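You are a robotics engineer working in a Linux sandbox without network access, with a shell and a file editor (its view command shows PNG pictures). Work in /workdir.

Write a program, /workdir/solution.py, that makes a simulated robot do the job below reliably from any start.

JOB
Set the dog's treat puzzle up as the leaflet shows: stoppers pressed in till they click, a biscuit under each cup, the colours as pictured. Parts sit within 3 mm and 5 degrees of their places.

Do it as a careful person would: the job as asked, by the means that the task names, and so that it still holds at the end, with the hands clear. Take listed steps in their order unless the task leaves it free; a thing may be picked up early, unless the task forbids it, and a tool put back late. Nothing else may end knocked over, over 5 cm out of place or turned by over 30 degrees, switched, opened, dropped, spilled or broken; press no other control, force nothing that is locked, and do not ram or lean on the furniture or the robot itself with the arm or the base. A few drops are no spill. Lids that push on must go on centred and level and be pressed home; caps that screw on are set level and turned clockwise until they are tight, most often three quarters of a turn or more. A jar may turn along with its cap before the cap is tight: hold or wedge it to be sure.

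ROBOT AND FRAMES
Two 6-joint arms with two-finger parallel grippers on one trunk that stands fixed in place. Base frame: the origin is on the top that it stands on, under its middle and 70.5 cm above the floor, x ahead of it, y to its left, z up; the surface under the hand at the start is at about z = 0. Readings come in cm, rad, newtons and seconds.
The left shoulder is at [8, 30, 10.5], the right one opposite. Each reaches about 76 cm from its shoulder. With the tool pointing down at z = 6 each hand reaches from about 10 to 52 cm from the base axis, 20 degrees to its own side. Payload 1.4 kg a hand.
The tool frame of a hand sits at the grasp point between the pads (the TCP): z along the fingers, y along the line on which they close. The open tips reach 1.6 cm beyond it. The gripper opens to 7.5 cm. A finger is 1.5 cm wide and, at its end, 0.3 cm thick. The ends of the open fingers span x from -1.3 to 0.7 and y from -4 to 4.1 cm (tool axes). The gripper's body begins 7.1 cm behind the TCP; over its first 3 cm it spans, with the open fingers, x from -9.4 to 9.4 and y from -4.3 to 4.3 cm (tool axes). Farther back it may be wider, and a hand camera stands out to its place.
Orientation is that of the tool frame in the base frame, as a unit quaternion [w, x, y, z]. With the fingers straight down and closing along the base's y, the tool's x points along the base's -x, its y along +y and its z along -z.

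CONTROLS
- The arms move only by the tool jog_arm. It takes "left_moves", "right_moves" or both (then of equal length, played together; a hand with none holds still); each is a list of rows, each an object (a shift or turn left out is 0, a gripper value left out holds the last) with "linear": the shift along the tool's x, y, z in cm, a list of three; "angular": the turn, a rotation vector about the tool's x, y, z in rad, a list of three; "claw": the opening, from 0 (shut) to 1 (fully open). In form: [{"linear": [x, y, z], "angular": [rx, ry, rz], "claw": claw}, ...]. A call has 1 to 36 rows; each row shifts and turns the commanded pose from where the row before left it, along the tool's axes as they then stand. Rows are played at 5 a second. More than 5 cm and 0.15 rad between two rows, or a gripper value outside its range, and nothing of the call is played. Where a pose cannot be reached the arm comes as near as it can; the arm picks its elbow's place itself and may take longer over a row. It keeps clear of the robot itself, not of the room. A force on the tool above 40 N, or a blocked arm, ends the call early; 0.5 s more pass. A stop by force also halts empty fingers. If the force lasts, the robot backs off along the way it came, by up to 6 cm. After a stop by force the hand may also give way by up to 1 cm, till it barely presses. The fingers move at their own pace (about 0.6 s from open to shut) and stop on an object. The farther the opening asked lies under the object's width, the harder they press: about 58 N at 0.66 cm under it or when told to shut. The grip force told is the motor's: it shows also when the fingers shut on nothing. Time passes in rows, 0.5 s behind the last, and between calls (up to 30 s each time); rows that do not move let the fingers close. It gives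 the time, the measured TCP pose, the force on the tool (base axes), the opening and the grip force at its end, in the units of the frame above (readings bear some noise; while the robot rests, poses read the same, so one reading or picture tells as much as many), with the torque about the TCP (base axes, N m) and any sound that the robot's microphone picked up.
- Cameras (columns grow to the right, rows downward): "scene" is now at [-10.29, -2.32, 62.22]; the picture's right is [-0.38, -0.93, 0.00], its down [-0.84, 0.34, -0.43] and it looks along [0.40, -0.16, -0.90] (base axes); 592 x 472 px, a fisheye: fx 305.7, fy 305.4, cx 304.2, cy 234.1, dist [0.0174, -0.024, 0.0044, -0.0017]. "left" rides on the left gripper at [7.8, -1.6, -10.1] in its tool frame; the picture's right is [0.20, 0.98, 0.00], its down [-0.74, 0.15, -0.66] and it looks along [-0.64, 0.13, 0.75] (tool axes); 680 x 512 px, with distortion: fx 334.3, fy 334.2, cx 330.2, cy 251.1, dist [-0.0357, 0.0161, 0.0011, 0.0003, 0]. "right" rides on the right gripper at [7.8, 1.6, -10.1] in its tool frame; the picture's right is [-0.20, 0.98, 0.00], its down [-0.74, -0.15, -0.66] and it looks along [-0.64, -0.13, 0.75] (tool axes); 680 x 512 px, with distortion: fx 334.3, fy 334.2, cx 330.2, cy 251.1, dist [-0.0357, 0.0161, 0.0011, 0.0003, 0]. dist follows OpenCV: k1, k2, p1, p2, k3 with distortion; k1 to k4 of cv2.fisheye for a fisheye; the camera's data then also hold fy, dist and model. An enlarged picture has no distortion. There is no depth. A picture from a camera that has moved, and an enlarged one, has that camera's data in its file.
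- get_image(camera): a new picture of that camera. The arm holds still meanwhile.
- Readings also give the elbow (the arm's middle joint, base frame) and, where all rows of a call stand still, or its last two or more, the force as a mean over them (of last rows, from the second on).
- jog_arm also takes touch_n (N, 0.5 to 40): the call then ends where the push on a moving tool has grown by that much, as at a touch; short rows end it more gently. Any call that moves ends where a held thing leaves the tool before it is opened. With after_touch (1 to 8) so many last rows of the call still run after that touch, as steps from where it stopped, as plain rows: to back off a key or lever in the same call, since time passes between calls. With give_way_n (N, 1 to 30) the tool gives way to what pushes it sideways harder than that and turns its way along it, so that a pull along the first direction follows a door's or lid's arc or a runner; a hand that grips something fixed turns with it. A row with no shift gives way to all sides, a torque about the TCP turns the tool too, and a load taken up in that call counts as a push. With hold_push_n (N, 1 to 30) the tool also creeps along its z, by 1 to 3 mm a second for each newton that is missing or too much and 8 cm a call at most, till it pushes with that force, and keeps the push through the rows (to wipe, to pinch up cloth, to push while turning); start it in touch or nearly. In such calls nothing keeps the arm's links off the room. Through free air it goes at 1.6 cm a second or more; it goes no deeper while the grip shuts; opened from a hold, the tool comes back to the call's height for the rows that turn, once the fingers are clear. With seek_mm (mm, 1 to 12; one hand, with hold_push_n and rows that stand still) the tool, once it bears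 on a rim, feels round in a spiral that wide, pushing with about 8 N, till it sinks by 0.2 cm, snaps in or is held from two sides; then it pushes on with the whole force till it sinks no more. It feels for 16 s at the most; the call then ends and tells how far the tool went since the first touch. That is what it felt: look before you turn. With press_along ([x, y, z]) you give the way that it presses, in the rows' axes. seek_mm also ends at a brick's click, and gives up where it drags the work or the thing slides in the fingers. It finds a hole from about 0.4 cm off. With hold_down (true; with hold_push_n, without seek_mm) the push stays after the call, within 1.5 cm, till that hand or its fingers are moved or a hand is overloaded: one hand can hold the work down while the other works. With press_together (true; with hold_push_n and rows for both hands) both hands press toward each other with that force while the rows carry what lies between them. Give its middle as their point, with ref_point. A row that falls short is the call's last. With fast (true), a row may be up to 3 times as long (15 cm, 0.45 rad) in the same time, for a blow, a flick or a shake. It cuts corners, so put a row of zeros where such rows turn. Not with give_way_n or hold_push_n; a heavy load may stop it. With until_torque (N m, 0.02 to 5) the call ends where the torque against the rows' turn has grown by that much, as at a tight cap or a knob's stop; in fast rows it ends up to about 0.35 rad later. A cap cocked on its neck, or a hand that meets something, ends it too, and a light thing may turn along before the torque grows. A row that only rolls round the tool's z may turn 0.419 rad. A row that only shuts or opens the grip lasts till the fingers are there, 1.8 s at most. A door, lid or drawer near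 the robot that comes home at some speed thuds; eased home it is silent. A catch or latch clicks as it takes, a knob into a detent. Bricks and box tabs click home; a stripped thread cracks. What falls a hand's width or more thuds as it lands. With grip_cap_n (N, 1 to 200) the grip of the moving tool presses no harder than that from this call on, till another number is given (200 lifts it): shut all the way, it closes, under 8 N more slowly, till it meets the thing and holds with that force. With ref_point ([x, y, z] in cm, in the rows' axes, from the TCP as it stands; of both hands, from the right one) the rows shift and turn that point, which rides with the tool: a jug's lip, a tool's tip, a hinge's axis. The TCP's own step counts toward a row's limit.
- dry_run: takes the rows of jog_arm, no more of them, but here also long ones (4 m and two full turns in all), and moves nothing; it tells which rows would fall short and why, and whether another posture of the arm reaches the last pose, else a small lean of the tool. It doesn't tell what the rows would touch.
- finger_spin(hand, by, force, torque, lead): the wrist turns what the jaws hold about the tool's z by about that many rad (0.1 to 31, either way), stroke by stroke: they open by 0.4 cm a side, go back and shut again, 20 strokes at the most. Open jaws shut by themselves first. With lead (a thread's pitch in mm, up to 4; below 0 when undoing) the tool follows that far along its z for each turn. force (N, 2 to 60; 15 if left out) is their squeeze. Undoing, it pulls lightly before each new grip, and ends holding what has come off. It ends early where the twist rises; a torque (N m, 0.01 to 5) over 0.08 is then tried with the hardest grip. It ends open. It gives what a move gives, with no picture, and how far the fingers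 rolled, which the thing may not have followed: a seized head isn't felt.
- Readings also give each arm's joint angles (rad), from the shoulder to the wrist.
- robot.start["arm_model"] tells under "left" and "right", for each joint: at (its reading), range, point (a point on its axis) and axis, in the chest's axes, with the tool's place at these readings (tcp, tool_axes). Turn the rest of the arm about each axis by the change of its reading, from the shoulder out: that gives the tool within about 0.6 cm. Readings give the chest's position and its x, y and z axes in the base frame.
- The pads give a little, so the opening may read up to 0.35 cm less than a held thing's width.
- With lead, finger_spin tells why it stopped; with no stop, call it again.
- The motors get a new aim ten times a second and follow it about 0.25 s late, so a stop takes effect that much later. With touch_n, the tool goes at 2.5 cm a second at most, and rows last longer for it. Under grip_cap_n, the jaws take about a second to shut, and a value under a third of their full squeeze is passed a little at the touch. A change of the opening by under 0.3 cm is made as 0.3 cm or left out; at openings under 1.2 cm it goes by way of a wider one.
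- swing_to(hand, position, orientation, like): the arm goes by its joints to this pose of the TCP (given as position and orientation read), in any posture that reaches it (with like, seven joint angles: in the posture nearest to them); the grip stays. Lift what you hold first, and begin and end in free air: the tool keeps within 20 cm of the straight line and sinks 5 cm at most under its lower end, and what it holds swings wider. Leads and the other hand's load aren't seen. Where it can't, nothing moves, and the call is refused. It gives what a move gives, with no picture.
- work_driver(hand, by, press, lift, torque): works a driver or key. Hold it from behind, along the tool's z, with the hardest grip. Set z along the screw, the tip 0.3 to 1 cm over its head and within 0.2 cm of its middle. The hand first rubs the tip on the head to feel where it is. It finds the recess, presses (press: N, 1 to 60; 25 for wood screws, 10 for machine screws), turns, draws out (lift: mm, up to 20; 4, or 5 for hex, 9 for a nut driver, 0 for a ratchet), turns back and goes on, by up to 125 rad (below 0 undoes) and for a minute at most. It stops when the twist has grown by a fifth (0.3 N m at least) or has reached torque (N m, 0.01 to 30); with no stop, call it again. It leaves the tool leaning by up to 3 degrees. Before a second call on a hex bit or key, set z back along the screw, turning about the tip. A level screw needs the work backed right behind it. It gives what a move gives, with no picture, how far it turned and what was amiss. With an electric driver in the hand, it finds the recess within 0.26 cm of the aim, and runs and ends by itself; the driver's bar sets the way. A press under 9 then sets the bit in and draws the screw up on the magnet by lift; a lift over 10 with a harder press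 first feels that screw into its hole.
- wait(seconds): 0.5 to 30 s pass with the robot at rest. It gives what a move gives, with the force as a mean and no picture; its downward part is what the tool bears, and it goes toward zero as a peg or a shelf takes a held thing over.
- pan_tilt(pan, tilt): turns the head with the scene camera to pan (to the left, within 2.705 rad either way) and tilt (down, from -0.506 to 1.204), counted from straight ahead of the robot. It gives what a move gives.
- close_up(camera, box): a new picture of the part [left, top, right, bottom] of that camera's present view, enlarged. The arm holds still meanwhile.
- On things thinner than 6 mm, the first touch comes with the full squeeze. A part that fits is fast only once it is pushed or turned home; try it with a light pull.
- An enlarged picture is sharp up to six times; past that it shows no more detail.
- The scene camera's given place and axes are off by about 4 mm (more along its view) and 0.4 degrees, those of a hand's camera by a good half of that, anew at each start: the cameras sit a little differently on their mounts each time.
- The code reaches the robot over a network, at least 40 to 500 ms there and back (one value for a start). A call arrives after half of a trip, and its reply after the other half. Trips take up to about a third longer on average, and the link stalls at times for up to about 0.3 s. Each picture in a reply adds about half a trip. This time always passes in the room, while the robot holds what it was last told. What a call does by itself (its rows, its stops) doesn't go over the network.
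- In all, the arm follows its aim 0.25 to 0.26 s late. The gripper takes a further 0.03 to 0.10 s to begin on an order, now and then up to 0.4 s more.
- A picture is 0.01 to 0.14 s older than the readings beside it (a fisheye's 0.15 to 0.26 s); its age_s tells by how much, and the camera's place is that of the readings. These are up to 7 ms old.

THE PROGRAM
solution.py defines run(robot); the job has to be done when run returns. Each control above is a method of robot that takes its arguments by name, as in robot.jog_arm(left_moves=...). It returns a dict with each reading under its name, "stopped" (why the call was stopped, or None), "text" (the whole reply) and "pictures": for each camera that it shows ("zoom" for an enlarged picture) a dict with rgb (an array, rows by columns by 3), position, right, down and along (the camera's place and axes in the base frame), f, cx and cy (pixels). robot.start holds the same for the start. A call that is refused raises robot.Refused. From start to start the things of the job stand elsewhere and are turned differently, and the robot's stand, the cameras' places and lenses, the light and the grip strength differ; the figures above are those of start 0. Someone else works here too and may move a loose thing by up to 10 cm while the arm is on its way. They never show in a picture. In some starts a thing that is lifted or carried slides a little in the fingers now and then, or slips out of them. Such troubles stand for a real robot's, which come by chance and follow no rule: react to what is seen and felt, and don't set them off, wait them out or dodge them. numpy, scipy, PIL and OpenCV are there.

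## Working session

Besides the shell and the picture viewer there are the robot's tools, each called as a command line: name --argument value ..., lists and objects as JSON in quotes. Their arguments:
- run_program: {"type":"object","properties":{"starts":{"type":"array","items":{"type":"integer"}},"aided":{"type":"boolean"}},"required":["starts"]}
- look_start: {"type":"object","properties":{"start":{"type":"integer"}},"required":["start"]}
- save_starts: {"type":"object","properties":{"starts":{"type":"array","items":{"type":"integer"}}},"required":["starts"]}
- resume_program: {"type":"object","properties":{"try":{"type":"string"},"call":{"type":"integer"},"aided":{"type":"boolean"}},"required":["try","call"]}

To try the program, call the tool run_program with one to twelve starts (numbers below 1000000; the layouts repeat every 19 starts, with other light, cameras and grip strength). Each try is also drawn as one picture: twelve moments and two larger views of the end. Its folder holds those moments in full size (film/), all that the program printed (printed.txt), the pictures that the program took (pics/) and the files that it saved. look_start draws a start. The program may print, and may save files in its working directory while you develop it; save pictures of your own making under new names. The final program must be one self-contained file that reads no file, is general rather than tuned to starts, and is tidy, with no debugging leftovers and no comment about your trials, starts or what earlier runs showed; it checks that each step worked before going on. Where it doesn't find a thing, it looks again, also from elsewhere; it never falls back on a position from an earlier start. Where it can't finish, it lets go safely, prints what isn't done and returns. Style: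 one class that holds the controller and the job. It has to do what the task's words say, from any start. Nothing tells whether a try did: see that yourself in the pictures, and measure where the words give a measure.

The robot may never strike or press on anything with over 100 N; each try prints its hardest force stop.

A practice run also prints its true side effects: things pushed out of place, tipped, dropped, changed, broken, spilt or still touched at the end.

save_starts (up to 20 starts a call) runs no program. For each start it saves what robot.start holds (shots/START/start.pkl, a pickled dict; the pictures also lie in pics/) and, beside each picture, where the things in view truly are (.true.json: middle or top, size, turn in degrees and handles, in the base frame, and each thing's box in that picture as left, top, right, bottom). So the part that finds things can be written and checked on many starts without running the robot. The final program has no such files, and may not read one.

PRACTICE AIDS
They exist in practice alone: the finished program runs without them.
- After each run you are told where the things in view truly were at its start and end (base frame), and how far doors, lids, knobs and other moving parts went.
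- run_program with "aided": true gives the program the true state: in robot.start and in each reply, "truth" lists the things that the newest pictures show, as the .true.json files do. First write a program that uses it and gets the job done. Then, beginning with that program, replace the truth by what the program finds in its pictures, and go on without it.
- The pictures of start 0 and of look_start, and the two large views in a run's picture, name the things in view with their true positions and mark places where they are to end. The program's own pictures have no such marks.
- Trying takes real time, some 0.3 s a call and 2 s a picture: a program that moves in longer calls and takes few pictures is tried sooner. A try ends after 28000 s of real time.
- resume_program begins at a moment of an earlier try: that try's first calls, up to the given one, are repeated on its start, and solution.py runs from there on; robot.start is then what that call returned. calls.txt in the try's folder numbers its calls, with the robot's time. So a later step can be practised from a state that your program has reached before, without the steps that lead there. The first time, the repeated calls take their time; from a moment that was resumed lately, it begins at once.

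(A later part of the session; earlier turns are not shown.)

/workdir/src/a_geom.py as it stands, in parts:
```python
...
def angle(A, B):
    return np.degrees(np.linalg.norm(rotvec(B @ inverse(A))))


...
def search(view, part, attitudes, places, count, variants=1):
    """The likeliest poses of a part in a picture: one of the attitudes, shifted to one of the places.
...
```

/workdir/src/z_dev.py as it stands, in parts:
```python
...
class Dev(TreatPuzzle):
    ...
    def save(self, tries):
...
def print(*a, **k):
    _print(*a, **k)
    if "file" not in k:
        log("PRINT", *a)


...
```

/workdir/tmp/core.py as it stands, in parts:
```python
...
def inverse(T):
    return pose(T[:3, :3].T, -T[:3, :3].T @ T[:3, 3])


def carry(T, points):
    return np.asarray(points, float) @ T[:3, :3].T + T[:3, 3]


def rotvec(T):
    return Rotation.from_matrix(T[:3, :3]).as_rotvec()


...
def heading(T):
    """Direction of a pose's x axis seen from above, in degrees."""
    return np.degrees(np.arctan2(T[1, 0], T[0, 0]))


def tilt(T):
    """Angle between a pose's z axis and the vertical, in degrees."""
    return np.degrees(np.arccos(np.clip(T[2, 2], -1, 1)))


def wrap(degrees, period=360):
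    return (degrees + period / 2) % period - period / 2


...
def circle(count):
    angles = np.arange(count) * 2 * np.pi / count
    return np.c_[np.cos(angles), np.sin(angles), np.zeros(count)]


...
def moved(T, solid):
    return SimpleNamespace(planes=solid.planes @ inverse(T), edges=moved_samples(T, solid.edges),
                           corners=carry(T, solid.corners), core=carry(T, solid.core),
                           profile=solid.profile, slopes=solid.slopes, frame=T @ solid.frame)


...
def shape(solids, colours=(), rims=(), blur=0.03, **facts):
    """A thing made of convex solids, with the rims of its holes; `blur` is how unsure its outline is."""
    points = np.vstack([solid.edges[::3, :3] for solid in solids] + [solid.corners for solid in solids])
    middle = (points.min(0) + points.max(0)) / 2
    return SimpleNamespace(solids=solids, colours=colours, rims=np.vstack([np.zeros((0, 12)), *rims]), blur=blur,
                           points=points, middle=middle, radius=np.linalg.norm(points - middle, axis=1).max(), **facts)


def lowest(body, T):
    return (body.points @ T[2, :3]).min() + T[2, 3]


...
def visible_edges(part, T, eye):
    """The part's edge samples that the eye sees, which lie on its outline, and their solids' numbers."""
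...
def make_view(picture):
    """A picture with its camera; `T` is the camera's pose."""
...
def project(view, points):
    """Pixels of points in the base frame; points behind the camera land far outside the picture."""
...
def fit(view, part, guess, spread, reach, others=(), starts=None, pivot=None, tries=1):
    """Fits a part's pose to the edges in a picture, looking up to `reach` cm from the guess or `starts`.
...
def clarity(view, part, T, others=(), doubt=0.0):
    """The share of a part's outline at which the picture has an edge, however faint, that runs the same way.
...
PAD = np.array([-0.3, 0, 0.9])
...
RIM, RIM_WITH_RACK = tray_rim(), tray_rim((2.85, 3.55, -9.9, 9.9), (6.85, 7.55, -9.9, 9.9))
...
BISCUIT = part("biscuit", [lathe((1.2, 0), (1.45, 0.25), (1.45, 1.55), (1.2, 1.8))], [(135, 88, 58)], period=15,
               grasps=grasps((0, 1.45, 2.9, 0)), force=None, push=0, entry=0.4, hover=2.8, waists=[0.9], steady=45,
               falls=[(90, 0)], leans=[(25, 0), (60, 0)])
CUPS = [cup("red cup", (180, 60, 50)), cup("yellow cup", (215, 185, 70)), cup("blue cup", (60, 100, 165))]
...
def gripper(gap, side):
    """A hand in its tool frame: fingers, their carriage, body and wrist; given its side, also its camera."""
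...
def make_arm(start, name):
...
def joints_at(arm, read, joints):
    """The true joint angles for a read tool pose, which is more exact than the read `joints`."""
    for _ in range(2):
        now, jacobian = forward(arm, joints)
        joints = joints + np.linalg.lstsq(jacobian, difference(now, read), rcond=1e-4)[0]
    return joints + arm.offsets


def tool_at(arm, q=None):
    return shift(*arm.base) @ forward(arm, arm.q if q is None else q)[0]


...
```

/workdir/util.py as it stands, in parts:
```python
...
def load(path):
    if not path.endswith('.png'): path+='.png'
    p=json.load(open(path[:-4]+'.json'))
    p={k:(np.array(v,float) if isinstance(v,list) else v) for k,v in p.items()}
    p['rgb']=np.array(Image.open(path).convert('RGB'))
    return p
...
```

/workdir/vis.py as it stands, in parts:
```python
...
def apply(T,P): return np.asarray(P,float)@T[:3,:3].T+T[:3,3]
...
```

resume_program --try "050_start7" --call 356

```text
start 7: the program ran to its end; ended at 1509 s after 234 calls; force stops 0; side effects: none; picture: runs/052_start7/film.png
truly, at the start (base frame, cm): puzzle board middle [30.3, -13.0, 1.2], turned -94.0 degrees; puzzle upright middle [36.7, -37.8, 7.6], turned -91.0 degrees; puzzle upright middle [36.6, -45.3, 7.6], turned -91.0 degrees; puzzle upright middle [36.4, -52.8, 7.6], turned -91.0 degrees; treat bottle middle [26.7, -38.9, 4.7], turned -91.0 degrees; treat bottle middle [26.4, -51.3, 4.7], turned -91.0 degrees; dog biscuit middle [25.5, 31.3, 1.3], turned -90.0 degrees; hiding cup middle [37.0, 22.3, 3.3], turned -90.0 degrees; dog biscuit middle [25.5, 25.1, 1.3], turned -90.0 degrees; hiding cup middle [36.9, 14.0, 3.3], turned -90.0 degrees; dog biscuit middle [25.4, 18.9, 1.3], turned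 -90.0 degrees; hiding cup middle [37.0, 30.6, 3.3], turned -90.0 degrees; bottle stopper middle [23.7, 11.3, 1.4], turned -90.0 degrees; bottle stopper middle [30.9, 8.8, 1.4], turned -90.0 degrees; upright tray middle [31.4, -45.2, 1.0], turned -91.0 degrees; treat tray middle [31.0, 19.8, 0.6], turned -90.0 degrees
truly, at the end (base frame, cm): puzzle board middle [30.3, -13.0, 1.2], turned -94.0 degrees; puzzle upright middle [35.8, -5.1, 8.0], turned -94.0 degrees; puzzle upright middle [35.3, -13.3, 8.0], turned -94.0 degrees; puzzle upright middle [34.8, -21.6, 8.0], turned -94.0 degrees; treat bottle middle [35.6, -9.1, 10.8], turned 86.0 degrees; treat bottle middle [35.1, -17.4, 10.8], turned -93.0 degrees; dog biscuit middle [25.5, 31.3, 1.3], turned -90.0 degrees; hiding cup middle [37.0, 22.3, 3.3], turned -90.0 degrees; dog biscuit middle [25.5, 25.3, 1.3], turned -90.0 degrees; hiding cup middle [36.9, 14.0, 3.3], turned -90.0 degrees; dog biscuit middle [24.9, -20.9, 2.4], turned -142.0 degrees; hiding cup middle [37.0, 30.6, 3.3], turned -90.0 degrees; bottle stopper middle [35.0, -17.4, 15.3], turned 100.0 degrees; bottle stopper middle [35.6, -9.1, 15.3], turned -113.0 degrees; treat tray middle [30.9, 19.8, 0.6], turned -90.0 degrees; treat puzzle leaflet middle [54.0, 13.0, 13.3], turned -90.0 degrees
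```

```bash
cd /workdir && cat runs/052_start7/gaps.txt; ls runs/052_start7/pics | tail -5
```

```text
from 4.5 3.50:4.50>3.48 3.52:4.50>3.48 3.54:4.50>3.60 3.56:4.50>3.60 3.58:4.50>3.60 3.60:4.50>3.60 3.62:4.50>3.60 3.64:4.50>3.60 3.66:4.50>3.69 3.68:4.50>3.69 3.70:4.50>3.69
from 4.55 3.50:4.59>3.48 3.52:4.59>3.48 3.54:4.59>3.60 3.56:4.59>3.60 3.58:4.59>3.60 3.60:4.59>3.60 3.62:4.59>3.60 3.64:4.59>3.60 3.66:4.59>3.69 3.68:4.59>3.69 3.70:4.59>3.69
from 4.53 3.50:4.50>3.48 3.52:4.50>3.48 3.54:4.50>3.60 3.56:4.50>3.60 3.58:4.50>3.60 3.60:4.50>3.60 3.62:4.50>3.60 3.64:4.50>3.60 3.66:4.50>3.69 3.68:4.50>3.69 3.70:4.50>3.69
step 0.2 3.80:3.78>3.48 3.82:3.78>3.78 3.84:3.90>3.60 3.86:3.90>3.60 3.88:3.90>3.60 3.90:3.90>3.60 3.92:3.90>3.90 3.94:3.90>3.90 3.96:3.99>3.69 3.98:3.99>3.69 4.00:3.99>3.69
step 0.3 3.80:3.78>3.48 3.82:3.78>3.48 3.84:3.90>3.60 3.86:3.90>3.60 3.88:3.90>3.60 3.90:3.90>3.60 3.92:3.90>3.60 3.94:3.90>3.60 3.96:3.99>3.69 3.98:3.99>3.69 4.00:3.99>3.69
opened to, step 0.3 3.80:3.78>3.48 3.82:3.78>3.48 3.84:3.90>3.60 3.86:3.90>3.60 3.88:3.90>3.60 3.90:3.90>3.60 3.92:3.90>3.60 3.94:3.90>3.60 3.96:3.99>3.69 3.98:3.99>3.69 4.00:3.99>3.69
cap 5, step 0.3 3.80:3.78>3.39 3.82:3.78>3.48 3.84:3.90>3.60 3.86:3.90>3.60 3.88:3.90>3.48 3.90:3.90>3.48 3.92:3.90>3.60 3.94:3.90>3.60 3.96:3.99>3.60 3.98:3.99>3.60 4.00:3.99>3.69
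time_s: 1507.9
left_position: [25.23, 24.85, 2.79]
left_orientation: [0.16, 0.017, 0.987, -0.009]
left_ft_force: [0.1, 0.2, 0.1]
left_mean force: [0.02, -0.24, 0.11]
left_moment: [-0.04, -0.01, 0.02]
left_finger_gap: 3.99
left_gripper_force: 0.0
left_joint angles: [0.264, -0.361, 0.0, 2.503, 0.684, 1.632, 0.22]
left_elbow: [-1.08, 31.89, 35.21]
right_position: [-6.4, -71.86, 27.38]
right_orientation: [0.179, 0.771, 0.561, -0.242]
right_ft_force: [0.5, 0.4, 0.5]
right_mean force: [0.08, -0.01, -0.32]
right_moment: [-0.01, -0.02, -0.04]
right_finger_gap: 3.66
right_gripper_force: 0.0
right_joint angles: [-1.857, 0.447, 0.0, 0.714, 1.37, 1.583, 0.023]
right_elbow: [2.2, -42.82, 34.31]
left joints allow a turn about the tool's z of: [0.175, -1.92]
chest position: [0.01, 0.01, 10.49]
chest axes: [[1.0, 0.0, 0.0], [0.0, 1.0, 0.0], [0.0, 0.0, 1.0]]
head pan, tilt: [-0.271, 1.072]
642_left.json
642_left.png
643_zoom.json
643_zoom.png
```

```bash
cd /workdir && cat > solution.py <<'EOF'
import numpy as np
def run(robot):
    def go(g, cap=200, n=2):
        r = robot.jog_arm(left_moves=[{"claw": g / 7.5}] + [{}] * n, grip_cap_n=cap)
        print("%.2f:%.2f/%.1f" % (g, r["left_finger_gap"], r["left_gripper_force"]), end=" ")
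        if r.get("heard"):
            print("CRASH")
            raise StopIteration
        return r
    def lift(z):
        for _ in range(2):
            robot.jog_arm(left_moves=[{"linear": [0, 0, -z / 6]}] * 3)
    try:
        lift(4)
        for cap in (3, 6, 10, 15, 20, 30, 200):
            go(0, cap); go(0, cap); go(3.2); go(2.9); print("cap", cap)
        for n in range(4):
            go(7.5)
            r = robot.jog_arm(left_moves=[{"claw": 0.2, "linear": [0.01, 0, 0]}, {"claw": 4.2 / 7.5, "linear": [-0.01, 0, 0]}, {}, {}])
            print("interrupted", r["left_finger_gap"], end=" ")
            go(3.2); go(2.9); print()
        go(7.5); go(4.9)
        lift(-4)
        for n in range(6):
            go(3.9); go(3.2); go(2.9); go(2.6); print()
    except StopIteration:
        pass
EOF
```

```text
(no output)
```

resume_program --try "050_start7" --call 355

```text
start 7: the program ran to its end; ended at 1283 s after 54 calls; force stops 0; side effects: tp biscuit1 broken; picture: runs/053_start7/film.png
truly, at the start (base frame, cm): puzzle board middle [30.3, -13.0, 1.2], turned -94.0 degrees; puzzle upright middle [36.7, -37.8, 7.6], turned -91.0 degrees; puzzle upright middle [36.6, -45.3, 7.6], turned -91.0 degrees; puzzle upright middle [36.4, -52.8, 7.6], turned -91.0 degrees; treat bottle middle [26.7, -38.9, 4.7], turned -91.0 degrees; treat bottle middle [26.4, -51.3, 4.7], turned -91.0 degrees; dog biscuit middle [25.5, 31.3, 1.3], turned -90.0 degrees; hiding cup middle [37.0, 22.3, 3.3], turned -90.0 degrees; dog biscuit middle [25.5, 25.1, 1.3], turned -90.0 degrees; hiding cup middle [36.9, 14.0, 3.3], turned -90.0 degrees; dog biscuit middle [25.4, 18.9, 1.3], turned -90.0 degrees; hiding cup middle [37.0, 30.6, 3.3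], turned -90.0 degrees; bottle stopper middle [23.7, 11.3, 1.4], turned -90.0 degrees; bottle stopper middle [30.9, 8.8, 1.4], turned -90.0 degrees; upright tray middle [31.4, -45.2, 1.0], turned -91.0 degrees; treat tray middle [31.0, 19.8, 0.6], turned -90.0 degrees
truly, at the end (base frame, cm): puzzle board middle [30.3, -13.0, 1.2], turned -94.0 degrees; puzzle upright middle [35.8, -5.1, 8.0], turned -94.0 degrees; puzzle upright middle [35.3, -13.3, 8.0], turned -94.0 degrees; puzzle upright middle [34.8, -21.6, 8.0], turned -94.0 degrees; treat bottle middle [35.6, -9.1, 10.8], turned 86.0 degrees; treat bottle middle [35.1, -17.4, 10.8], turned -93.0 degrees; dog biscuit middle [25.5, 31.3, 1.3], turned -90.0 degrees; hiding cup middle [37.0, 22.3, 3.3], turned -90.0 degrees; dog biscuit middle [730.0, 995.0, -6069.6], turned -90.0 degrees; hiding cup middle [36.9, 14.0, 3.3], turned -90.0 degrees; dog biscuit middle [24.9, -20.9, 2.4], turned -142.0 degrees; hiding cup middle [37.0, 30.6, 3.3], turned -90.0 degrees; bottle stopper middle [35.0, -17.4, 15.3], turned 100.0 degrees; bottle stopper middle [35.6, -9.1, 15.3], turned -113.0 degrees; treat tray middle [30.9, 19.8, 0.6], turned -90.0 degrees; treat puzzle leaflet middle [54.0, 13.0, 13.3], turned -90.0 degrees
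truly, parts that move: coffee mill crank turns from 0 (shut) to 360 (open) degrees: 0 at the start, 0 to 0 on the way, 0 at the end
0.00:0.00/15.0 0.00:0.00/15.4 3.20:3.21/0.1 2.90:2.91/0.0 cap 3
0.00:0.00/31.7 0.00:0.00/31.6 3.20:3.21/0.0 2.90:2.91/0.1 cap 6
0.00:0.00/32.3 0.00:0.00/31.6 3.20:3.21/0.0 2.90:2.91/0.1 cap 10
0.00:0.00/0.1 0.00:0.00/0.0 3.20:3.21/0.0 2.90:2.91/0.1 cap 15
0.00:0.00/9.6 0.00:0.00/10.3 3.20:3.21/0.1 2.90:2.91/0.1 cap 20
0.00:0.00/29.9 0.00:0.00/29.7 3.20:3.21/0.1 2.90:2.91/0.0 cap 30
0.00:0.00/43.4 0.00:0.00/43.1 3.20:3.21/0.1 2.90:2.91/0.0 cap 200
7.50:7.50/0.0 interrupted 4.2 3.20:3.21/0.0 2.90:2.91/0.0 
7.50:7.50/0.1 interrupted 4.23 3.20:3.21/0.0 2.90:2.91/0.0 
7.50:7.47/0.1 interrupted 4.23 3.20:3.24/0.0 2.90:2.94/0.0 
7.50:7.44/0.0 interrupted 4.17 3.20:3.18/0.0 2.90:2.88/0.1 
7.50:7.50/0.0 4.90:4.89/0.1 3.90:3.90/0.1 3.20:3.18/0.0 2.90:2.91/0.4 2.60:2.70/0.0 CRASH
```

View /workdir/runs/052_start7/pics/643_zoom.png

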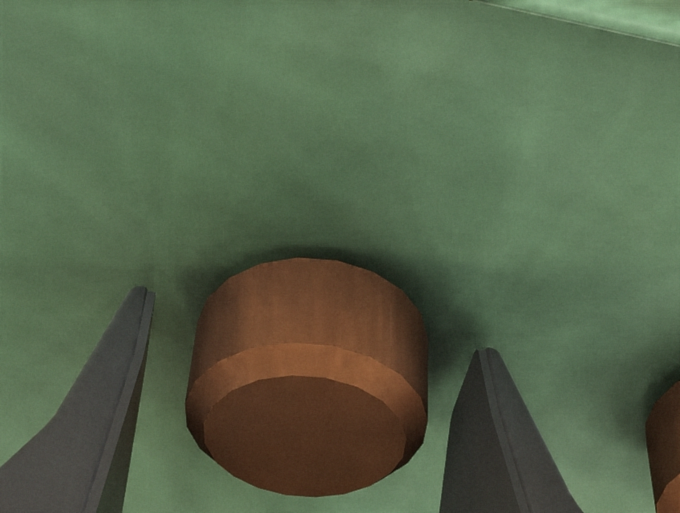

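```bash
cd /workdir && cat > tmp/bis_head.py <<'EOF'
import numpy as np
from scipy.spatial.transform import Rotation as R
class Bed:
    def __init__(s, robot, hand="left"):
        s.robot, s.h, s.r = robot, hand, robot.start
        s.p0, s.R0 = s.pose()
    def pose(s):
        return np.array(s.r[s.h + "_position"]), R.from_quat(np.roll(s.r[s.h + "_orientation"], -1))
    def jog(s, rows, **k):
        s.r = s.robot.jog_arm(**{s.h + "_moves": rows}, **k)
        if "crash" in s.r.get("heard", ""):
            print("CRASH")
            raise StopIteration
    def go(s, *gaps, cap=200, show=True):
        s.jog([row for g in gaps for row in ({"claw": g / 7.5}, {})] + [{}], grip_cap_n=cap)
        if show: print("%.2f/%.1f" % (s.r[s.h + "_finger_gap"], s.r[s.h + "_gripper_force"]), end=" ")
    def to(s, shift=(0, 0, 0), turn=(0, 0, 0), n=3):
        """shift (tool axes) and turn (deg, tool axes, about the pads) from the first pose"""
        pad = np.array([-0.3, 0, 0.9])
        Rg = s.R0 * R.from_rotvec(np.radians(turn))
        pg = s.p0 + s.R0.apply(pad + shift) - Rg.apply(pad)
        for _ in range(n):
            p, Rn = s.pose()
            if np.linalg.norm(pg - p) < 0.08 and (Rn.inv() * Rg).magnitude() < 0.008: break
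            s.jog([{"linear": Rn.inv().apply(pg - p).tolist(), "angular": (Rn.inv() * Rg).as_rotvec().tolist()}, {}])
        p, Rn = s.pose()
        print("\nat", s.R0.inv().apply(p + Rn.apply(pad) - s.p0 - s.R0.apply(pad)).round(2), np.degrees((s.R0.inv() * Rn).as_rotvec()).round(1), end=" ")
def run(robot):
    try: test(Bed(robot))
    except StopIteration: pass
EOF
cat tmp/bis_head.py - > solution.py <<'EOF'
def test(b):
    for shift, turn in ((0, 0, 0.6), (0, 0, 0)), ((0, 0, 0.6), (0, 0, 7)), ((0, 0, 0.6), (2, 0, 0)), ((0, 0, 0.6), (-2, 0, 0)), ((0, 0, 0.3), (0, 0, 0)), ((0, 0, -0.3), (0, 0, 0)), ((0, 0, 0), (0, 0, 0)):
        b.go(4.5, show=False)
        b.to(shift, turn)
        b.go(3.9, 3.2, 2.9)
        for n in range(4):
            b.go(3.9, 3.1, 2.8)
EOF
```

```text
(no output)
```

resume_program --try "050_start7" --call 355

```text
start 7: the program ran to its end; ended at 1194 s after 6 calls; force stops 0; side effects: tp biscuit1 broken; tp tray b is still touched; picture: runs/054_start7/film.png
truly, at the start (base frame, cm): puzzle board middle [30.3, -13.0, 1.2], turned -94.0 degrees; puzzle upright middle [36.7, -37.8, 7.6], turned -91.0 degrees; puzzle upright middle [36.6, -45.3, 7.6], turned -91.0 degrees; puzzle upright middle [36.4, -52.8, 7.6], turned -91.0 degrees; treat bottle middle [26.7, -38.9, 4.7], turned -91.0 degrees; treat bottle middle [26.4, -51.3, 4.7], turned -91.0 degrees; dog biscuit middle [25.5, 31.3, 1.3], turned -90.0 degrees; hiding cup middle [37.0, 22.3, 3.3], turned -90.0 degrees; dog biscuit middle [25.5, 25.1, 1.3], turned -90.0 degrees; hiding cup middle [36.9, 14.0, 3.3], turned -90.0 degrees; dog biscuit middle [25.4, 18.9, 1.3], turned -90.0 degrees; hiding cup middle [37.0, 30.6, 3.3], turned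 -90.0 degrees; bottle stopper middle [23.7, 11.3, 1.4], turned -90.0 degrees; bottle stopper middle [30.9, 8.8, 1.4], turned -90.0 degrees; upright tray middle [31.4, -45.2, 1.0], turned -91.0 degrees; treat tray middle [31.0, 19.8, 0.6], turned -90.0 degrees
truly, at the end (base frame, cm): puzzle board middle [30.3, -13.0, 1.2], turned -94.0 degrees; puzzle upright middle [35.8, -5.1, 8.0], turned -94.0 degrees; puzzle upright middle [35.3, -13.3, 8.0], turned -94.0 degrees; puzzle upright middle [34.8, -21.6, 8.0], turned -94.0 degrees; treat bottle middle [35.6, -9.1, 10.8], turned 86.0 degrees; treat bottle middle [35.1, -17.4, 10.8], turned -93.0 degrees; dog biscuit middle [25.5, 31.3, 1.3], turned -90.0 degrees; hiding cup middle [37.0, 22.3, 3.3], turned -90.0 degrees; dog biscuit middle [730.0, 995.0, -6069.6], turned -90.0 degrees; hiding cup middle [36.9, 14.0, 3.3], turned -90.0 degrees; dog biscuit middle [24.9, -20.9, 2.4], turned -142.0 degrees; hiding cup middle [37.0, 30.6, 3.3], turned -90.0 degrees; bottle stopper middle [35.0, -17.4, 15.3], turned 100.0 degrees; bottle stopper middle [35.6, -9.1, 15.3], turned -113.0 degrees; treat tray middle [31.0, 19.8, 0.6], turned -90.0 degrees; treat puzzle leaflet middle [54.0, 13.0, 13.3], turned -90.0 degrees

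at [0.   0.04 0.44] [-0.1  0.   0.1] 2.97/1.1 CRASH
```

```bash
cd /workdir && cat tmp/bis_head.py - > solution.py <<'EOF'
def test(b):
    gap = lambda: b.r["left_finger_gap"]
    b.go(4.9, show=False)
    for lo in (2.88, 2.86, 2.84, 2.82, 2.80):
        done = 0
        print("\nwindow", lo, end=": ")
        for n in range(40):
            b.jog([{"claw": 6.9 / 7.5, "linear": [0, 0, -0.01]}, {"claw": 4.0 / 7.5, "linear": [0, 0, 0.01]}, {}, {}], grip_cap_n=200)
            g = [gap() - 1.1]
            for w in 3.6, 3.2:
                b.go(g[0] + w - 2.9, show=False)
                g.append(gap() - w + 2.9)
            t = lo - 0.04 + (np.mean(g) - lo + 0.04) % 0.1
            if lo <= t < lo + 0.02:
                b.go(t + 0.7, t + 0.3, show=False)
                print("%.3f>" % t, end="")
                b.go(t)
                b.go(4.0, show=False)
                done += 1
                if done == 3: break
        print("(%d shuffles)" % (n + 1), end="")
EOF
```

```text
(no output)
```

resume_program --try "050_start7" --call 355

```text
start 7: the program ran to its end; ended at 2114 s after 523 calls; force stops 0; side effects: none; picture: runs/055_start7/film.png
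truly, at the start (base frame, cm): puzzle board middle [30.3, -13.0, 1.2], turned -94.0 degrees; puzzle upright middle [36.7, -37.8, 7.6], turned -91.0 degrees; puzzle upright middle [36.6, -45.3, 7.6], turned -91.0 degrees; puzzle upright middle [36.4, -52.8, 7.6], turned -91.0 degrees; treat bottle middle [26.7, -38.9, 4.7], turned -91.0 degrees; treat bottle middle [26.4, -51.3, 4.7], turned -91.0 degrees; dog biscuit middle [25.5, 31.3, 1.3], turned -90.0 degrees; hiding cup middle [37.0, 22.3, 3.3], turned -90.0 degrees; dog biscuit middle [25.5, 25.1, 1.3], turned -90.0 degrees; hiding cup middle [36.9, 14.0, 3.3], turned -90.0 degrees; dog biscuit middle [25.4, 18.9, 1.3], turned -90.0 degrees; hiding cup middle [37.0, 30.6, 3.3], turned -90.0 degrees; bottle stopper middle [23.7, 11.3, 1.4], turned -90.0 degrees; bottle stopper middle [30.9, 8.8, 1.4], turned -90.0 degrees; upright tray middle [31.4, -45.2, 1.0], turned -91.0 degrees; treat tray middle [31.0, 19.8, 0.6], turned -90.0 degrees
truly, at the end (base frame, cm): puzzle board middle [30.3, -13.0, 1.2], turned -94.0 degrees; puzzle upright middle [35.8, -5.1, 8.0], turned -94.0 degrees; puzzle upright middle [35.3, -13.3, 8.0], turned -94.0 degrees; puzzle upright middle [34.8, -21.6, 8.0], turned -94.0 degrees; treat bottle middle [35.6, -9.1, 10.8], turned 86.0 degrees; treat bottle middle [35.1, -17.4, 10.8], turned -93.0 degrees; dog biscuit middle [25.5, 31.3, 1.3], turned -90.0 degrees; hiding cup middle [37.0, 22.3, 3.3], turned -90.0 degrees; dog biscuit middle [25.5, 25.3, 1.3], turned -90.0 degrees; hiding cup middle [36.9, 14.0, 3.3], turned -90.0 degrees; dog biscuit middle [24.9, -20.9, 2.4], turned -142.0 degrees; hiding cup middle [37.0, 30.6, 3.3], turned -90.0 degrees; bottle stopper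 middle [35.0, -17.4, 15.3], turned 100.0 degrees; bottle stopper middle [35.6, -9.1, 15.3], turned -113.0 degrees; treat tray middle [30.9, 19.8, 0.6], turned -90.0 degrees; treat puzzle leaflet middle [54.0, 13.0, 13.3], turned -90.0 degrees

window 2.88: 2.880>2.88/0.5 2.890>2.91/0.2 2.890>2.91/0.3 (8 shuffles)
window 2.86: 2.870>2.88/0.8 (40 shuffles)
window 2.84: 2.860>2.88/0.6 (40 shuffles)
window 2.82: 2.840>2.88/1.5 (40 shuffles)
window 2.8: (40 shuffles)
```

```bash
cd /workdir && cat tmp/bis_head.py - > solution.py <<'EOF'
def test(b):
    gap = lambda: b.r["left_finger_gap"]
    b.go(4.9, show=False)
    b.jog([{"linear": [0, 0, -2]}] * 3)
    def offset():
        g = [gap()]
        for _ in range(2):
            b.go(gap() - 0.4, show=False)
            g.append(gap())
        return np.angle(np.exp(2j * np.pi * np.array(g) / 0.1).mean()) / 2 / np.pi * 10
    def rows(wide, step, *more):
        return [{"claw": wide / 7.5, "linear": [0, 0, -step]}, {"claw": 4.4 / 7.5, "linear": [0, 0, step]}, {}, {}]
    for name, r, cap in (("7.5 .01", rows(7.5, 0.01), 200), ("7.5 .3", rows(7.5, 0.3), 200), ("5.5 .3", rows(5.5, 0.3), 200), ("4.9 .3", rows(4.9, 0.3), 200),
                    ("cap5", [{"claw": 5.5 / 7.5}, {}, {"claw": 4.4 / 7.5}, {}, {}], 5), ("cap12", [{"claw": 5.5 / 7.5}, {}, {"claw": 4.4 / 7.5}, {}, {}], 12)):
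        print(name, end=": ")
        for n in range(10):
            t = b.r["time_s"]
            b.jog(r, grip_cap_n=cap)
            t, g = b.r["time_s"] - t, gap()
            print("%.0f" % offset(), end=" ")
        print("t %.1f gap %.2f" % (t, g))
EOF
```

```text
(no output)
```

resume_program --try "050_start7" --call 355

```text
start 7: the program ran to its end; ended at 1505 s after 182 calls; force stops 0; side effects: none; picture: runs/056_start7/film.png
truly, at the start (base frame, cm): puzzle board middle [30.3, -13.0, 1.2], turned -94.0 degrees; puzzle upright middle [36.7, -37.8, 7.6], turned -91.0 degrees; puzzle upright middle [36.6, -45.3, 7.6], turned -91.0 degrees; puzzle upright middle [36.4, -52.8, 7.6], turned -91.0 degrees; treat bottle middle [26.7, -38.9, 4.7], turned -91.0 degrees; treat bottle middle [26.4, -51.3, 4.7], turned -91.0 degrees; dog biscuit middle [25.5, 31.3, 1.3], turned -90.0 degrees; hiding cup middle [37.0, 22.3, 3.3], turned -90.0 degrees; dog biscuit middle [25.5, 25.1, 1.3], turned -90.0 degrees; hiding cup middle [36.9, 14.0, 3.3], turned -90.0 degrees; dog biscuit middle [25.4, 18.9, 1.3], turned -90.0 degrees; hiding cup middle [37.0, 30.6, 3.3], turned -90.0 degrees; bottle stopper middle [23.7, 11.3, 1.4], turned -90.0 degrees; bottle stopper middle [30.9, 8.8, 1.4], turned -90.0 degrees; upright tray middle [31.4, -45.2, 1.0], turned -91.0 degrees; treat tray middle [31.0, 19.8, 0.6], turned -90.0 degrees
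truly, at the end (base frame, cm): puzzle board middle [30.3, -13.0, 1.2], turned -94.0 degrees; puzzle upright middle [35.8, -5.1, 8.0], turned -94.0 degrees; puzzle upright middle [35.3, -13.3, 8.0], turned -94.0 degrees; puzzle upright middle [34.8, -21.6, 8.0], turned -94.0 degrees; treat bottle middle [35.6, -9.1, 10.8], turned 86.0 degrees; treat bottle middle [35.1, -17.4, 10.8], turned -93.0 degrees; dog biscuit middle [25.5, 31.3, 1.3], turned -90.0 degrees; hiding cup middle [37.0, 22.3, 3.3], turned -90.0 degrees; dog biscuit middle [25.5, 25.1, 1.3], turned -90.0 degrees; hiding cup middle [36.9, 14.0, 3.3], turned -90.0 degrees; dog biscuit middle [24.9, -20.9, 2.4], turned -142.0 degrees; hiding cup middle [37.0, 30.6, 3.3], turned -90.0 degrees; bottle stopper middle [35.0, -17.4, 15.3], turned 100.0 degrees; bottle stopper middle [35.6, -9.1, 15.3], turned -113.0 degrees; treat tray middle [30.9, 19.8, 0.6], turned -90.0 degrees; treat puzzle leaflet middle [54.0, 13.0, 13.3], turned -90.0 degrees
7.5 .01: -2 -2 -2 -3 -3 -3 -3 -3 -3 -3 t 2.3 gap 4.38
7.5 .3: -0 2 2 1 1 3 4 -3 1 4 t 1.7 gap 4.44
5.5 .3: 4 3 -3 -3 1 -0 -0 -0 -0 -0 t 1.7 gap 4.41
4.9 .3: 4 3 2 2 2 5 5 5 -1 -2 t 1.7 gap 4.38
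cap5: -2 -1 -1 -1 -1 -1 -1 -0 -0 1 t 2.5 gap 4.32
cap12: 1 1 2 3 3 3 -4 -3 -3 -0 t 3.2 gap 4.29
```

```bash
cd /workdir && cat > tmp/t30.py <<'EOF'
import sys,json,pickle; sys.path.insert(0,'/workdir/tmp')
from core import *
from PIL import Image
np.set_printoptions(precision=2,suppress=True)
pic=json.load(open('runs/052_start7/pics/642_left.json')); pic['rgb']=np.array(Image.open('runs/052_start7/pics/642_left.png'))
v=make_view(pic)
S=pickle.load(open('runs/050_start7/states.pkl','rb'))
s=S[max(k for k in S if k<355)]
arm=make_arm(s['start'],'left'); vars(arm).update(s['arms'][0])
arm.q=joints_at(arm,v.T@inverse(arm.read_mount),np.array([0.264,-0.361,2.503,0.684,1.632,0.22]))
tool=tool_at(arm); v.T=tool@arm.mount; v.hiders=[(gripper(4.0,None),tool)]
print('offsets',np.degrees(arm.offsets),arm.base)
print('tool',tool[:3,3],'y axis',tool[:3,1],'roll',np.degrees(np.arcsin(tool[2,1])))
things=[(BISCUIT,(25.5,25.3,.4)),(BISCUIT,(25.5,31.3,.4)),(CUPS[0],(37,22.3,.4)),(CUPS[1],(36.9,14,.4)),(CUPS[2],(37,30.6,.4))]
solids=[moved(shift(*p),so) for k,p in things for so in k.solids]+[moved(shift(30.9,19.8,0),so) for so in RIM.solids]
W=shape(solids,name='w')
r=fit(v,W,shift(.3,.4,-.2),(1,1,1,3,3,3),1.0,pivot=shift(25.5,25.3,1),tries=6)
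print(r.score,clarity(v,W,r.T),r.T[:3,3],np.degrees(rotvec(r.T)))
true=inverse(r.T)@tool
print('true tool',true[:3,3],'roll',np.degrees(np.arcsin(true[2,1])),'lean',180-tilt(true),'yaw',wrap(heading(true)+180),'pad',carry(true,PAD),'lowest',lowest(gripper(3,None),true))
im=pic['rgb'][...,:3].copy()
for part,T in (W,r.T),(gripper(4.0,None),tool):
    s_,o,_=visible_edges(part,T,v.T[:3,3])
    for u in project(v,carry(T,s_[:,:3])):
        if abs(u).max()<2000: cv2.circle(im,(int(u[0]),int(u[1])),0,(0,255,0),-1)
Image.fromarray(im).resize((1360,1024)).save('tmp/a.png')
EOF
python3 tmp/t30.py
```

```text
offsets [-0.67  0.66  0.08  3.65  0.24  1.28] [ 1.6   0.22 -0.12]
tool [25.25 25.69  2.3 ] y axis [0. 1. 0.] roll 0.28431390090645453
0.3610166525374701 0.8176429606354437 [0.18 0.33 0.09] [0.34 0.7  0.2 ]
true tool [25.13 25.29  2.37] roll -0.05045537808324347 lean 14.920931381940363 yaw -0.3003751450469281 pad [25.66 25.28  1.58] lowest 0.761647224345019
```

View /workdir/tmp/a.png

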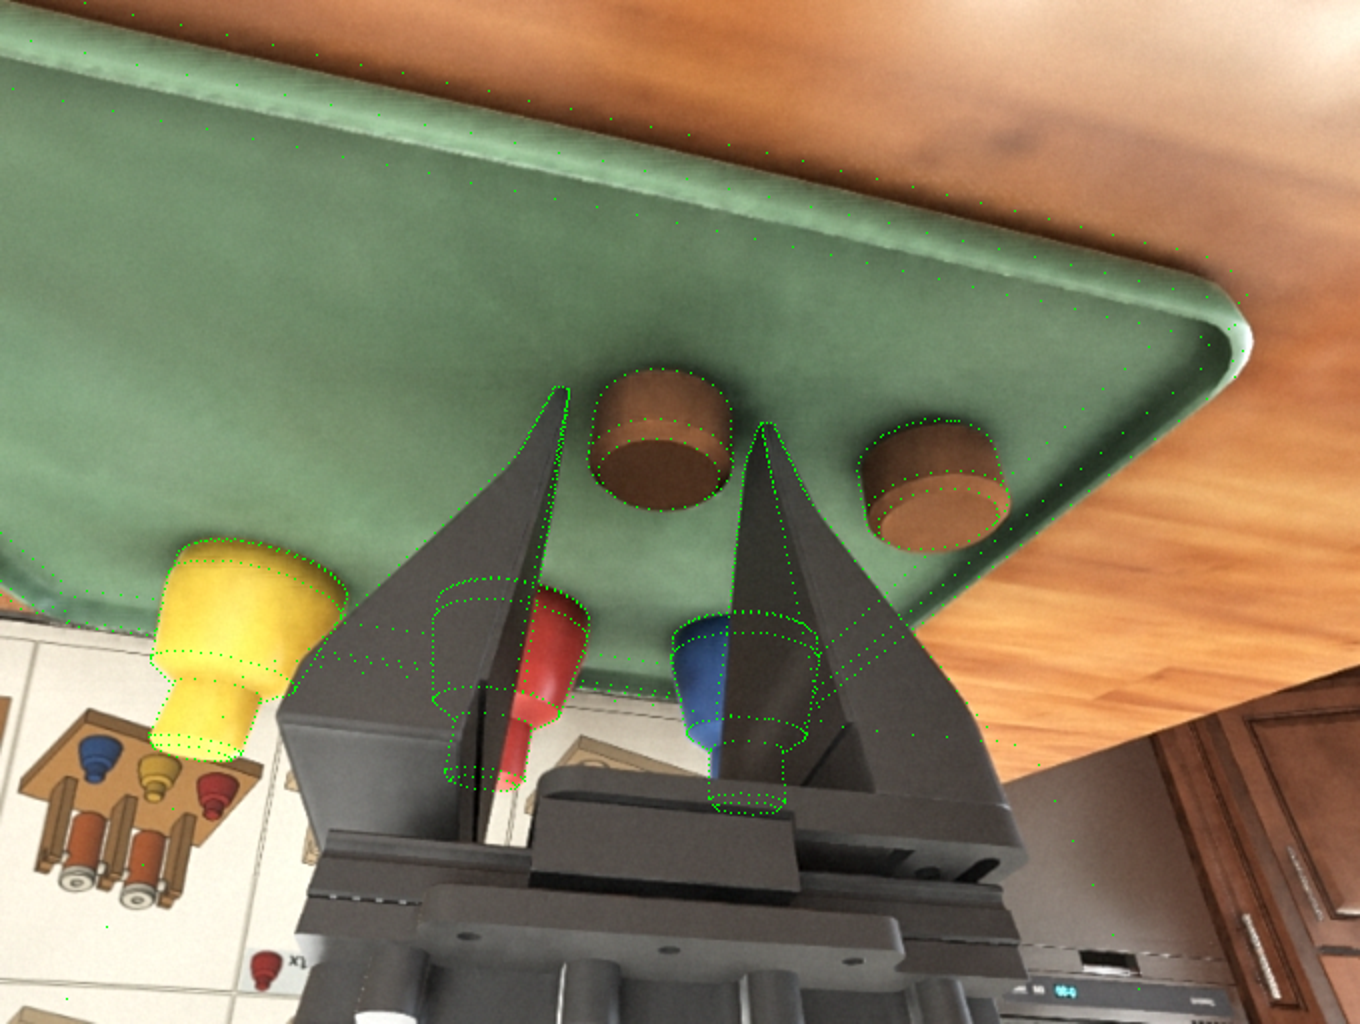

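```bash
cd /workdir && ls shots | tr '\n' ' '; ls shots/7/pics; python3 - <<'EOF'
import json,glob,re,numpy as np
def yaw(s):
    for f in glob.glob(f'shots/{s}/pics/*scene*.true.json'):
        d=json.load(open(f))
        d=d if isinstance(d,list) else d.get('things',d)
        for t in d:
            if 'biscuit' in t['name']: return t
print(yaw(7))
EOF
```

```text
0 1 10 11 12 13 14 15 16 17 18 2 3 4 5 6 7 8 9 000_left.json
000_left.png
000_left.true.json
000_right.json
000_right.png
000_right.true.json
000_scene.json
000_scene.png
000_scene.true.json
{'name': 'dog biscuit', 'centre': [25.5, 31.3, 1.3], 'size': [2.9, 2.9, 1.8], 'yaw': -90.0, 'tilt': 0, 'foot_top_z': [0.4, 2.2], 'box': [176, 340, 189, 354]}
```

```bash
cd /workdir && cat > tmp/lad2.py <<'EOF'
import json,glob,re,pickle,numpy as np
from scipy.spatial.transform import Rotation as R
def yaw(s):
    for f in glob.glob(f'shots/{s}/pics/*.true.json'):
        d=json.load(open(f))
        d=d if isinstance(d,list) else d.get('things',d)
        for t in d:
            if 'biscuit' in t['name']: return t['yaw']
rows=[]
for d in sorted(glob.glob('runs/04[0-8]_start*')+glob.glob('runs/050*')):
    s=int(d.split('start')[1]); y0=yaw(s); plan=None; seq=[]
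    for l in open(d+'/log.txt'):
        m=re.search(r'PLAN\s+(DETOUR)?\s*biscuit \[\s*(\S+)\s+(\S+)\s+(\S+)\s*\] (\w+) yaw (\S+) lean (\S+)',l)
        if m: plan=m; seq=[]; rows.append((d[5:],y0,m,seq))
        m=re.search(r"grip_cap_n': 200.*gap (\S+) (\S+)",l)
        if m and plan: seq.append('%s/%s%s'%(m[1],m[2],'X' if 'crash' in l else ''))
        if 'DROP biscuit' in l: y0=None
out=[]
for d,y0,m,seq in rows:
    if seq and y0 is not None and not m[1]:
        rel=(float(m[6])-y0)
        out.append((abs((rel+7.5)%15-7.5),abs((rel+15)%30-15),abs((rel+11.25)%22.5-11.25),d,m[5],m[6],m[7],' '.join(seq)))
for o in sorted(out): print('%.0f %2.0f %2.0f'%o[:3],*o[3:])
EOF
python3 tmp/lad2.py
```

```text
0  0  0 042_start10 left 0 22 2.9/0.1 2.88/4.1
0  0  0 042_start7 left 0 15 2.88/0.8 2.85/4.1
0  0  0 042_start9 left 0 22 2.88/0.7 2.85/3.5
0  0  0 043_start14 left 0 22 3.12/0.1 2.89/3.8
0  0  0 047_start7 left 0 15 2.88/1.4 2.85/5.2
0  0  0 050_start7 left 0 15 2.88/0.2 2.82/0.1X 2.73/0.0 2.64/0.0
0  0  8 042_start10 left 30 22 2.88/1.9 2.85/4.0
0  0  8 042_start7 left 30 22 2.88/2.0 2.88/5.1
0  0  8 042_start9 left 30 22 2.88/2.0 2.85/4.0
0  0  8 043_start14 left 30 15 2.89/1.5 2.85/4.4
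0 15  0 042_start7 left -45 22 3.09/0.0 2.88/3.7
0 15  8 042_start10 left 15 22 2.9/0.7 2.85/3.5
0 15  8 042_start9 left 15 22 2.88/1.7 2.85/4.8
0 15  8 043_start14 left 15 22 2.89/1.6 2.85/4.7
0 15  8 047_start7 right 75 29 2.91/0.0 2.85/3.2
1  1  1 045_start1 left 0 15 3.1/0.1 2.86/3.2
1  1  1 050_start7 left 89 22 2.91/0.5 2.82/0.1X 2.73/0.1 2.61/0.0
2  2  2 043_start15 left -0 22 2.9/0.0 2.87/3.8
2  2  2 045_start12 left -0 22 2.88/0.4 2.84/3.6
2  2  2 046_start12 left -0 22 3.1/0.1 2.84/3.8
2  2  2 046_start12 left 90 22 2.88/1.5 2.84/4.4
2  2  2 048_start15 left 0 22 3.11/0.1 3.01/0.0 2.92/0.0 2.81/13.7
2  2  2 048_start3 left 89 22 2.9/0.9 2.86/4.0
2  2  2 050_start15 left -0 22 2.89/0.4 2.86/3.5
2  2 10 043_start15 left 30 22 2.88/1.3 2.86/4.1
2  2 10 046_start12 left 30 22 2.88/1.7 2.84/4.2
2 13  2 044_start12 right 135 29 2.88/0.6 2.86/4.6
2 13  6 043_start15 left 15 22 2.89/1.1 2.86/4.8
2 13  6 050_start7 right 73 29 2.88/0.6 2.85/4.3
3  3  3 043_start16 left 0 22 2.88/1.1 2.86/4.8
3  3  3 044_start17 left 90 22 2.88/1.0 2.86/4.2
3  3  3 046_start13 left -0 15 2.89/0.7 2.86/3.9
3  3  3 046_start13 left 90 22 2.88/0.7 2.85/4.3
3  3  3 046_start8 left -0 22 3.1/0.1 2.85/3.5
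3  3  3 046_start8 left 90 22 2.88/1.5 2.85/4.5
3  3  4 046_start13 left 30 22 2.89/1.3 2.86/3.7
3  3 10 041_start4 left 30 22 2.89/1.1 2.86/4.0
3  3 10 042_start11 left 30 22 2.91/0.2 2.86/4.1
3  3 10 043_start16 left -60 22 2.88/0.4 2.86/4.0
3  3 10 043_start16 left 30 22 2.88/1.9 2.86/4.3
3  3 10 045_start2 right 60 22 3.11/0.1 2.85/2.8
3  3 10 048_start3 left 30 22 2.88/1.3 2.86/4.7
3 12  3 041_start4 left 45 22 2.89/1.9 2.86/4.5
3 12  3 042_start11 left 45 22 2.89/1.4 2.86/3.7
3 12  3 044_start17 left 45 15 2.88/0.7 2.86/4.3
3 12  3 045_start17 left 45 15 2.9/0.1 2.86/2.6
3 12  3 046_start8 left 45 15 2.88/1.6 2.85/4.4
3 12  4 041_start4 left 15 22 3.09/0.1 2.86/3.7
3 12  4 048_start4 left 15 22 2.91/0.4 2.86/3.8
3 12  4 050_start4 left 15 22 2.89/0.9 2.86/3.9
3 12 10 042_start11 right 75 29 2.89/0.6 2.86/3.8
3 12 10 043_start17 left 75 15 3.1/0.1 2.86/3.8
3 12 10 043_start17 right 75 29 2.88/0.3 2.86/4.4
3 12 10 044_start17 left 75 15 2.88/1.5 2.86/4.0
3 12 10 048_start7 left 12 22 2.91/0.2 3.0/0.0 2.73/0.2X 2.85/0.0
4  4  4 043_start6 left 30 22 2.88/1.2 2.85/4.2
4  4  4 043_start6 left -0 22 3.1/0.0 2.85/4.1
4 11  4 043_start6 left 45 22 2.88/1.0 2.85/4.5
5  5  5 048_start3 left 2 22 3.11/0.1 2.86/3.7
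5 10 10 048_start0 left -4 22 2.89/0.1 2.86/3.7
6  6  6 047_start0 left -0 22 3.11/0.1 3.02/0.0 2.91/0.1 2.82/15.3
6  6  6 048_start0 left 90 22 2.87/0.8 2.86/5.1
6  9  2 048_start7 right 69 29 2.88/0.9 2.85/3.4
6  9  9 047_start0 left 15 15 3.11/0.0 3.02/0.1 2.91/0.1 2.82/15.5
6  9  9 048_start0 left 15 15 2.89/0.9 2.86/4.7
```

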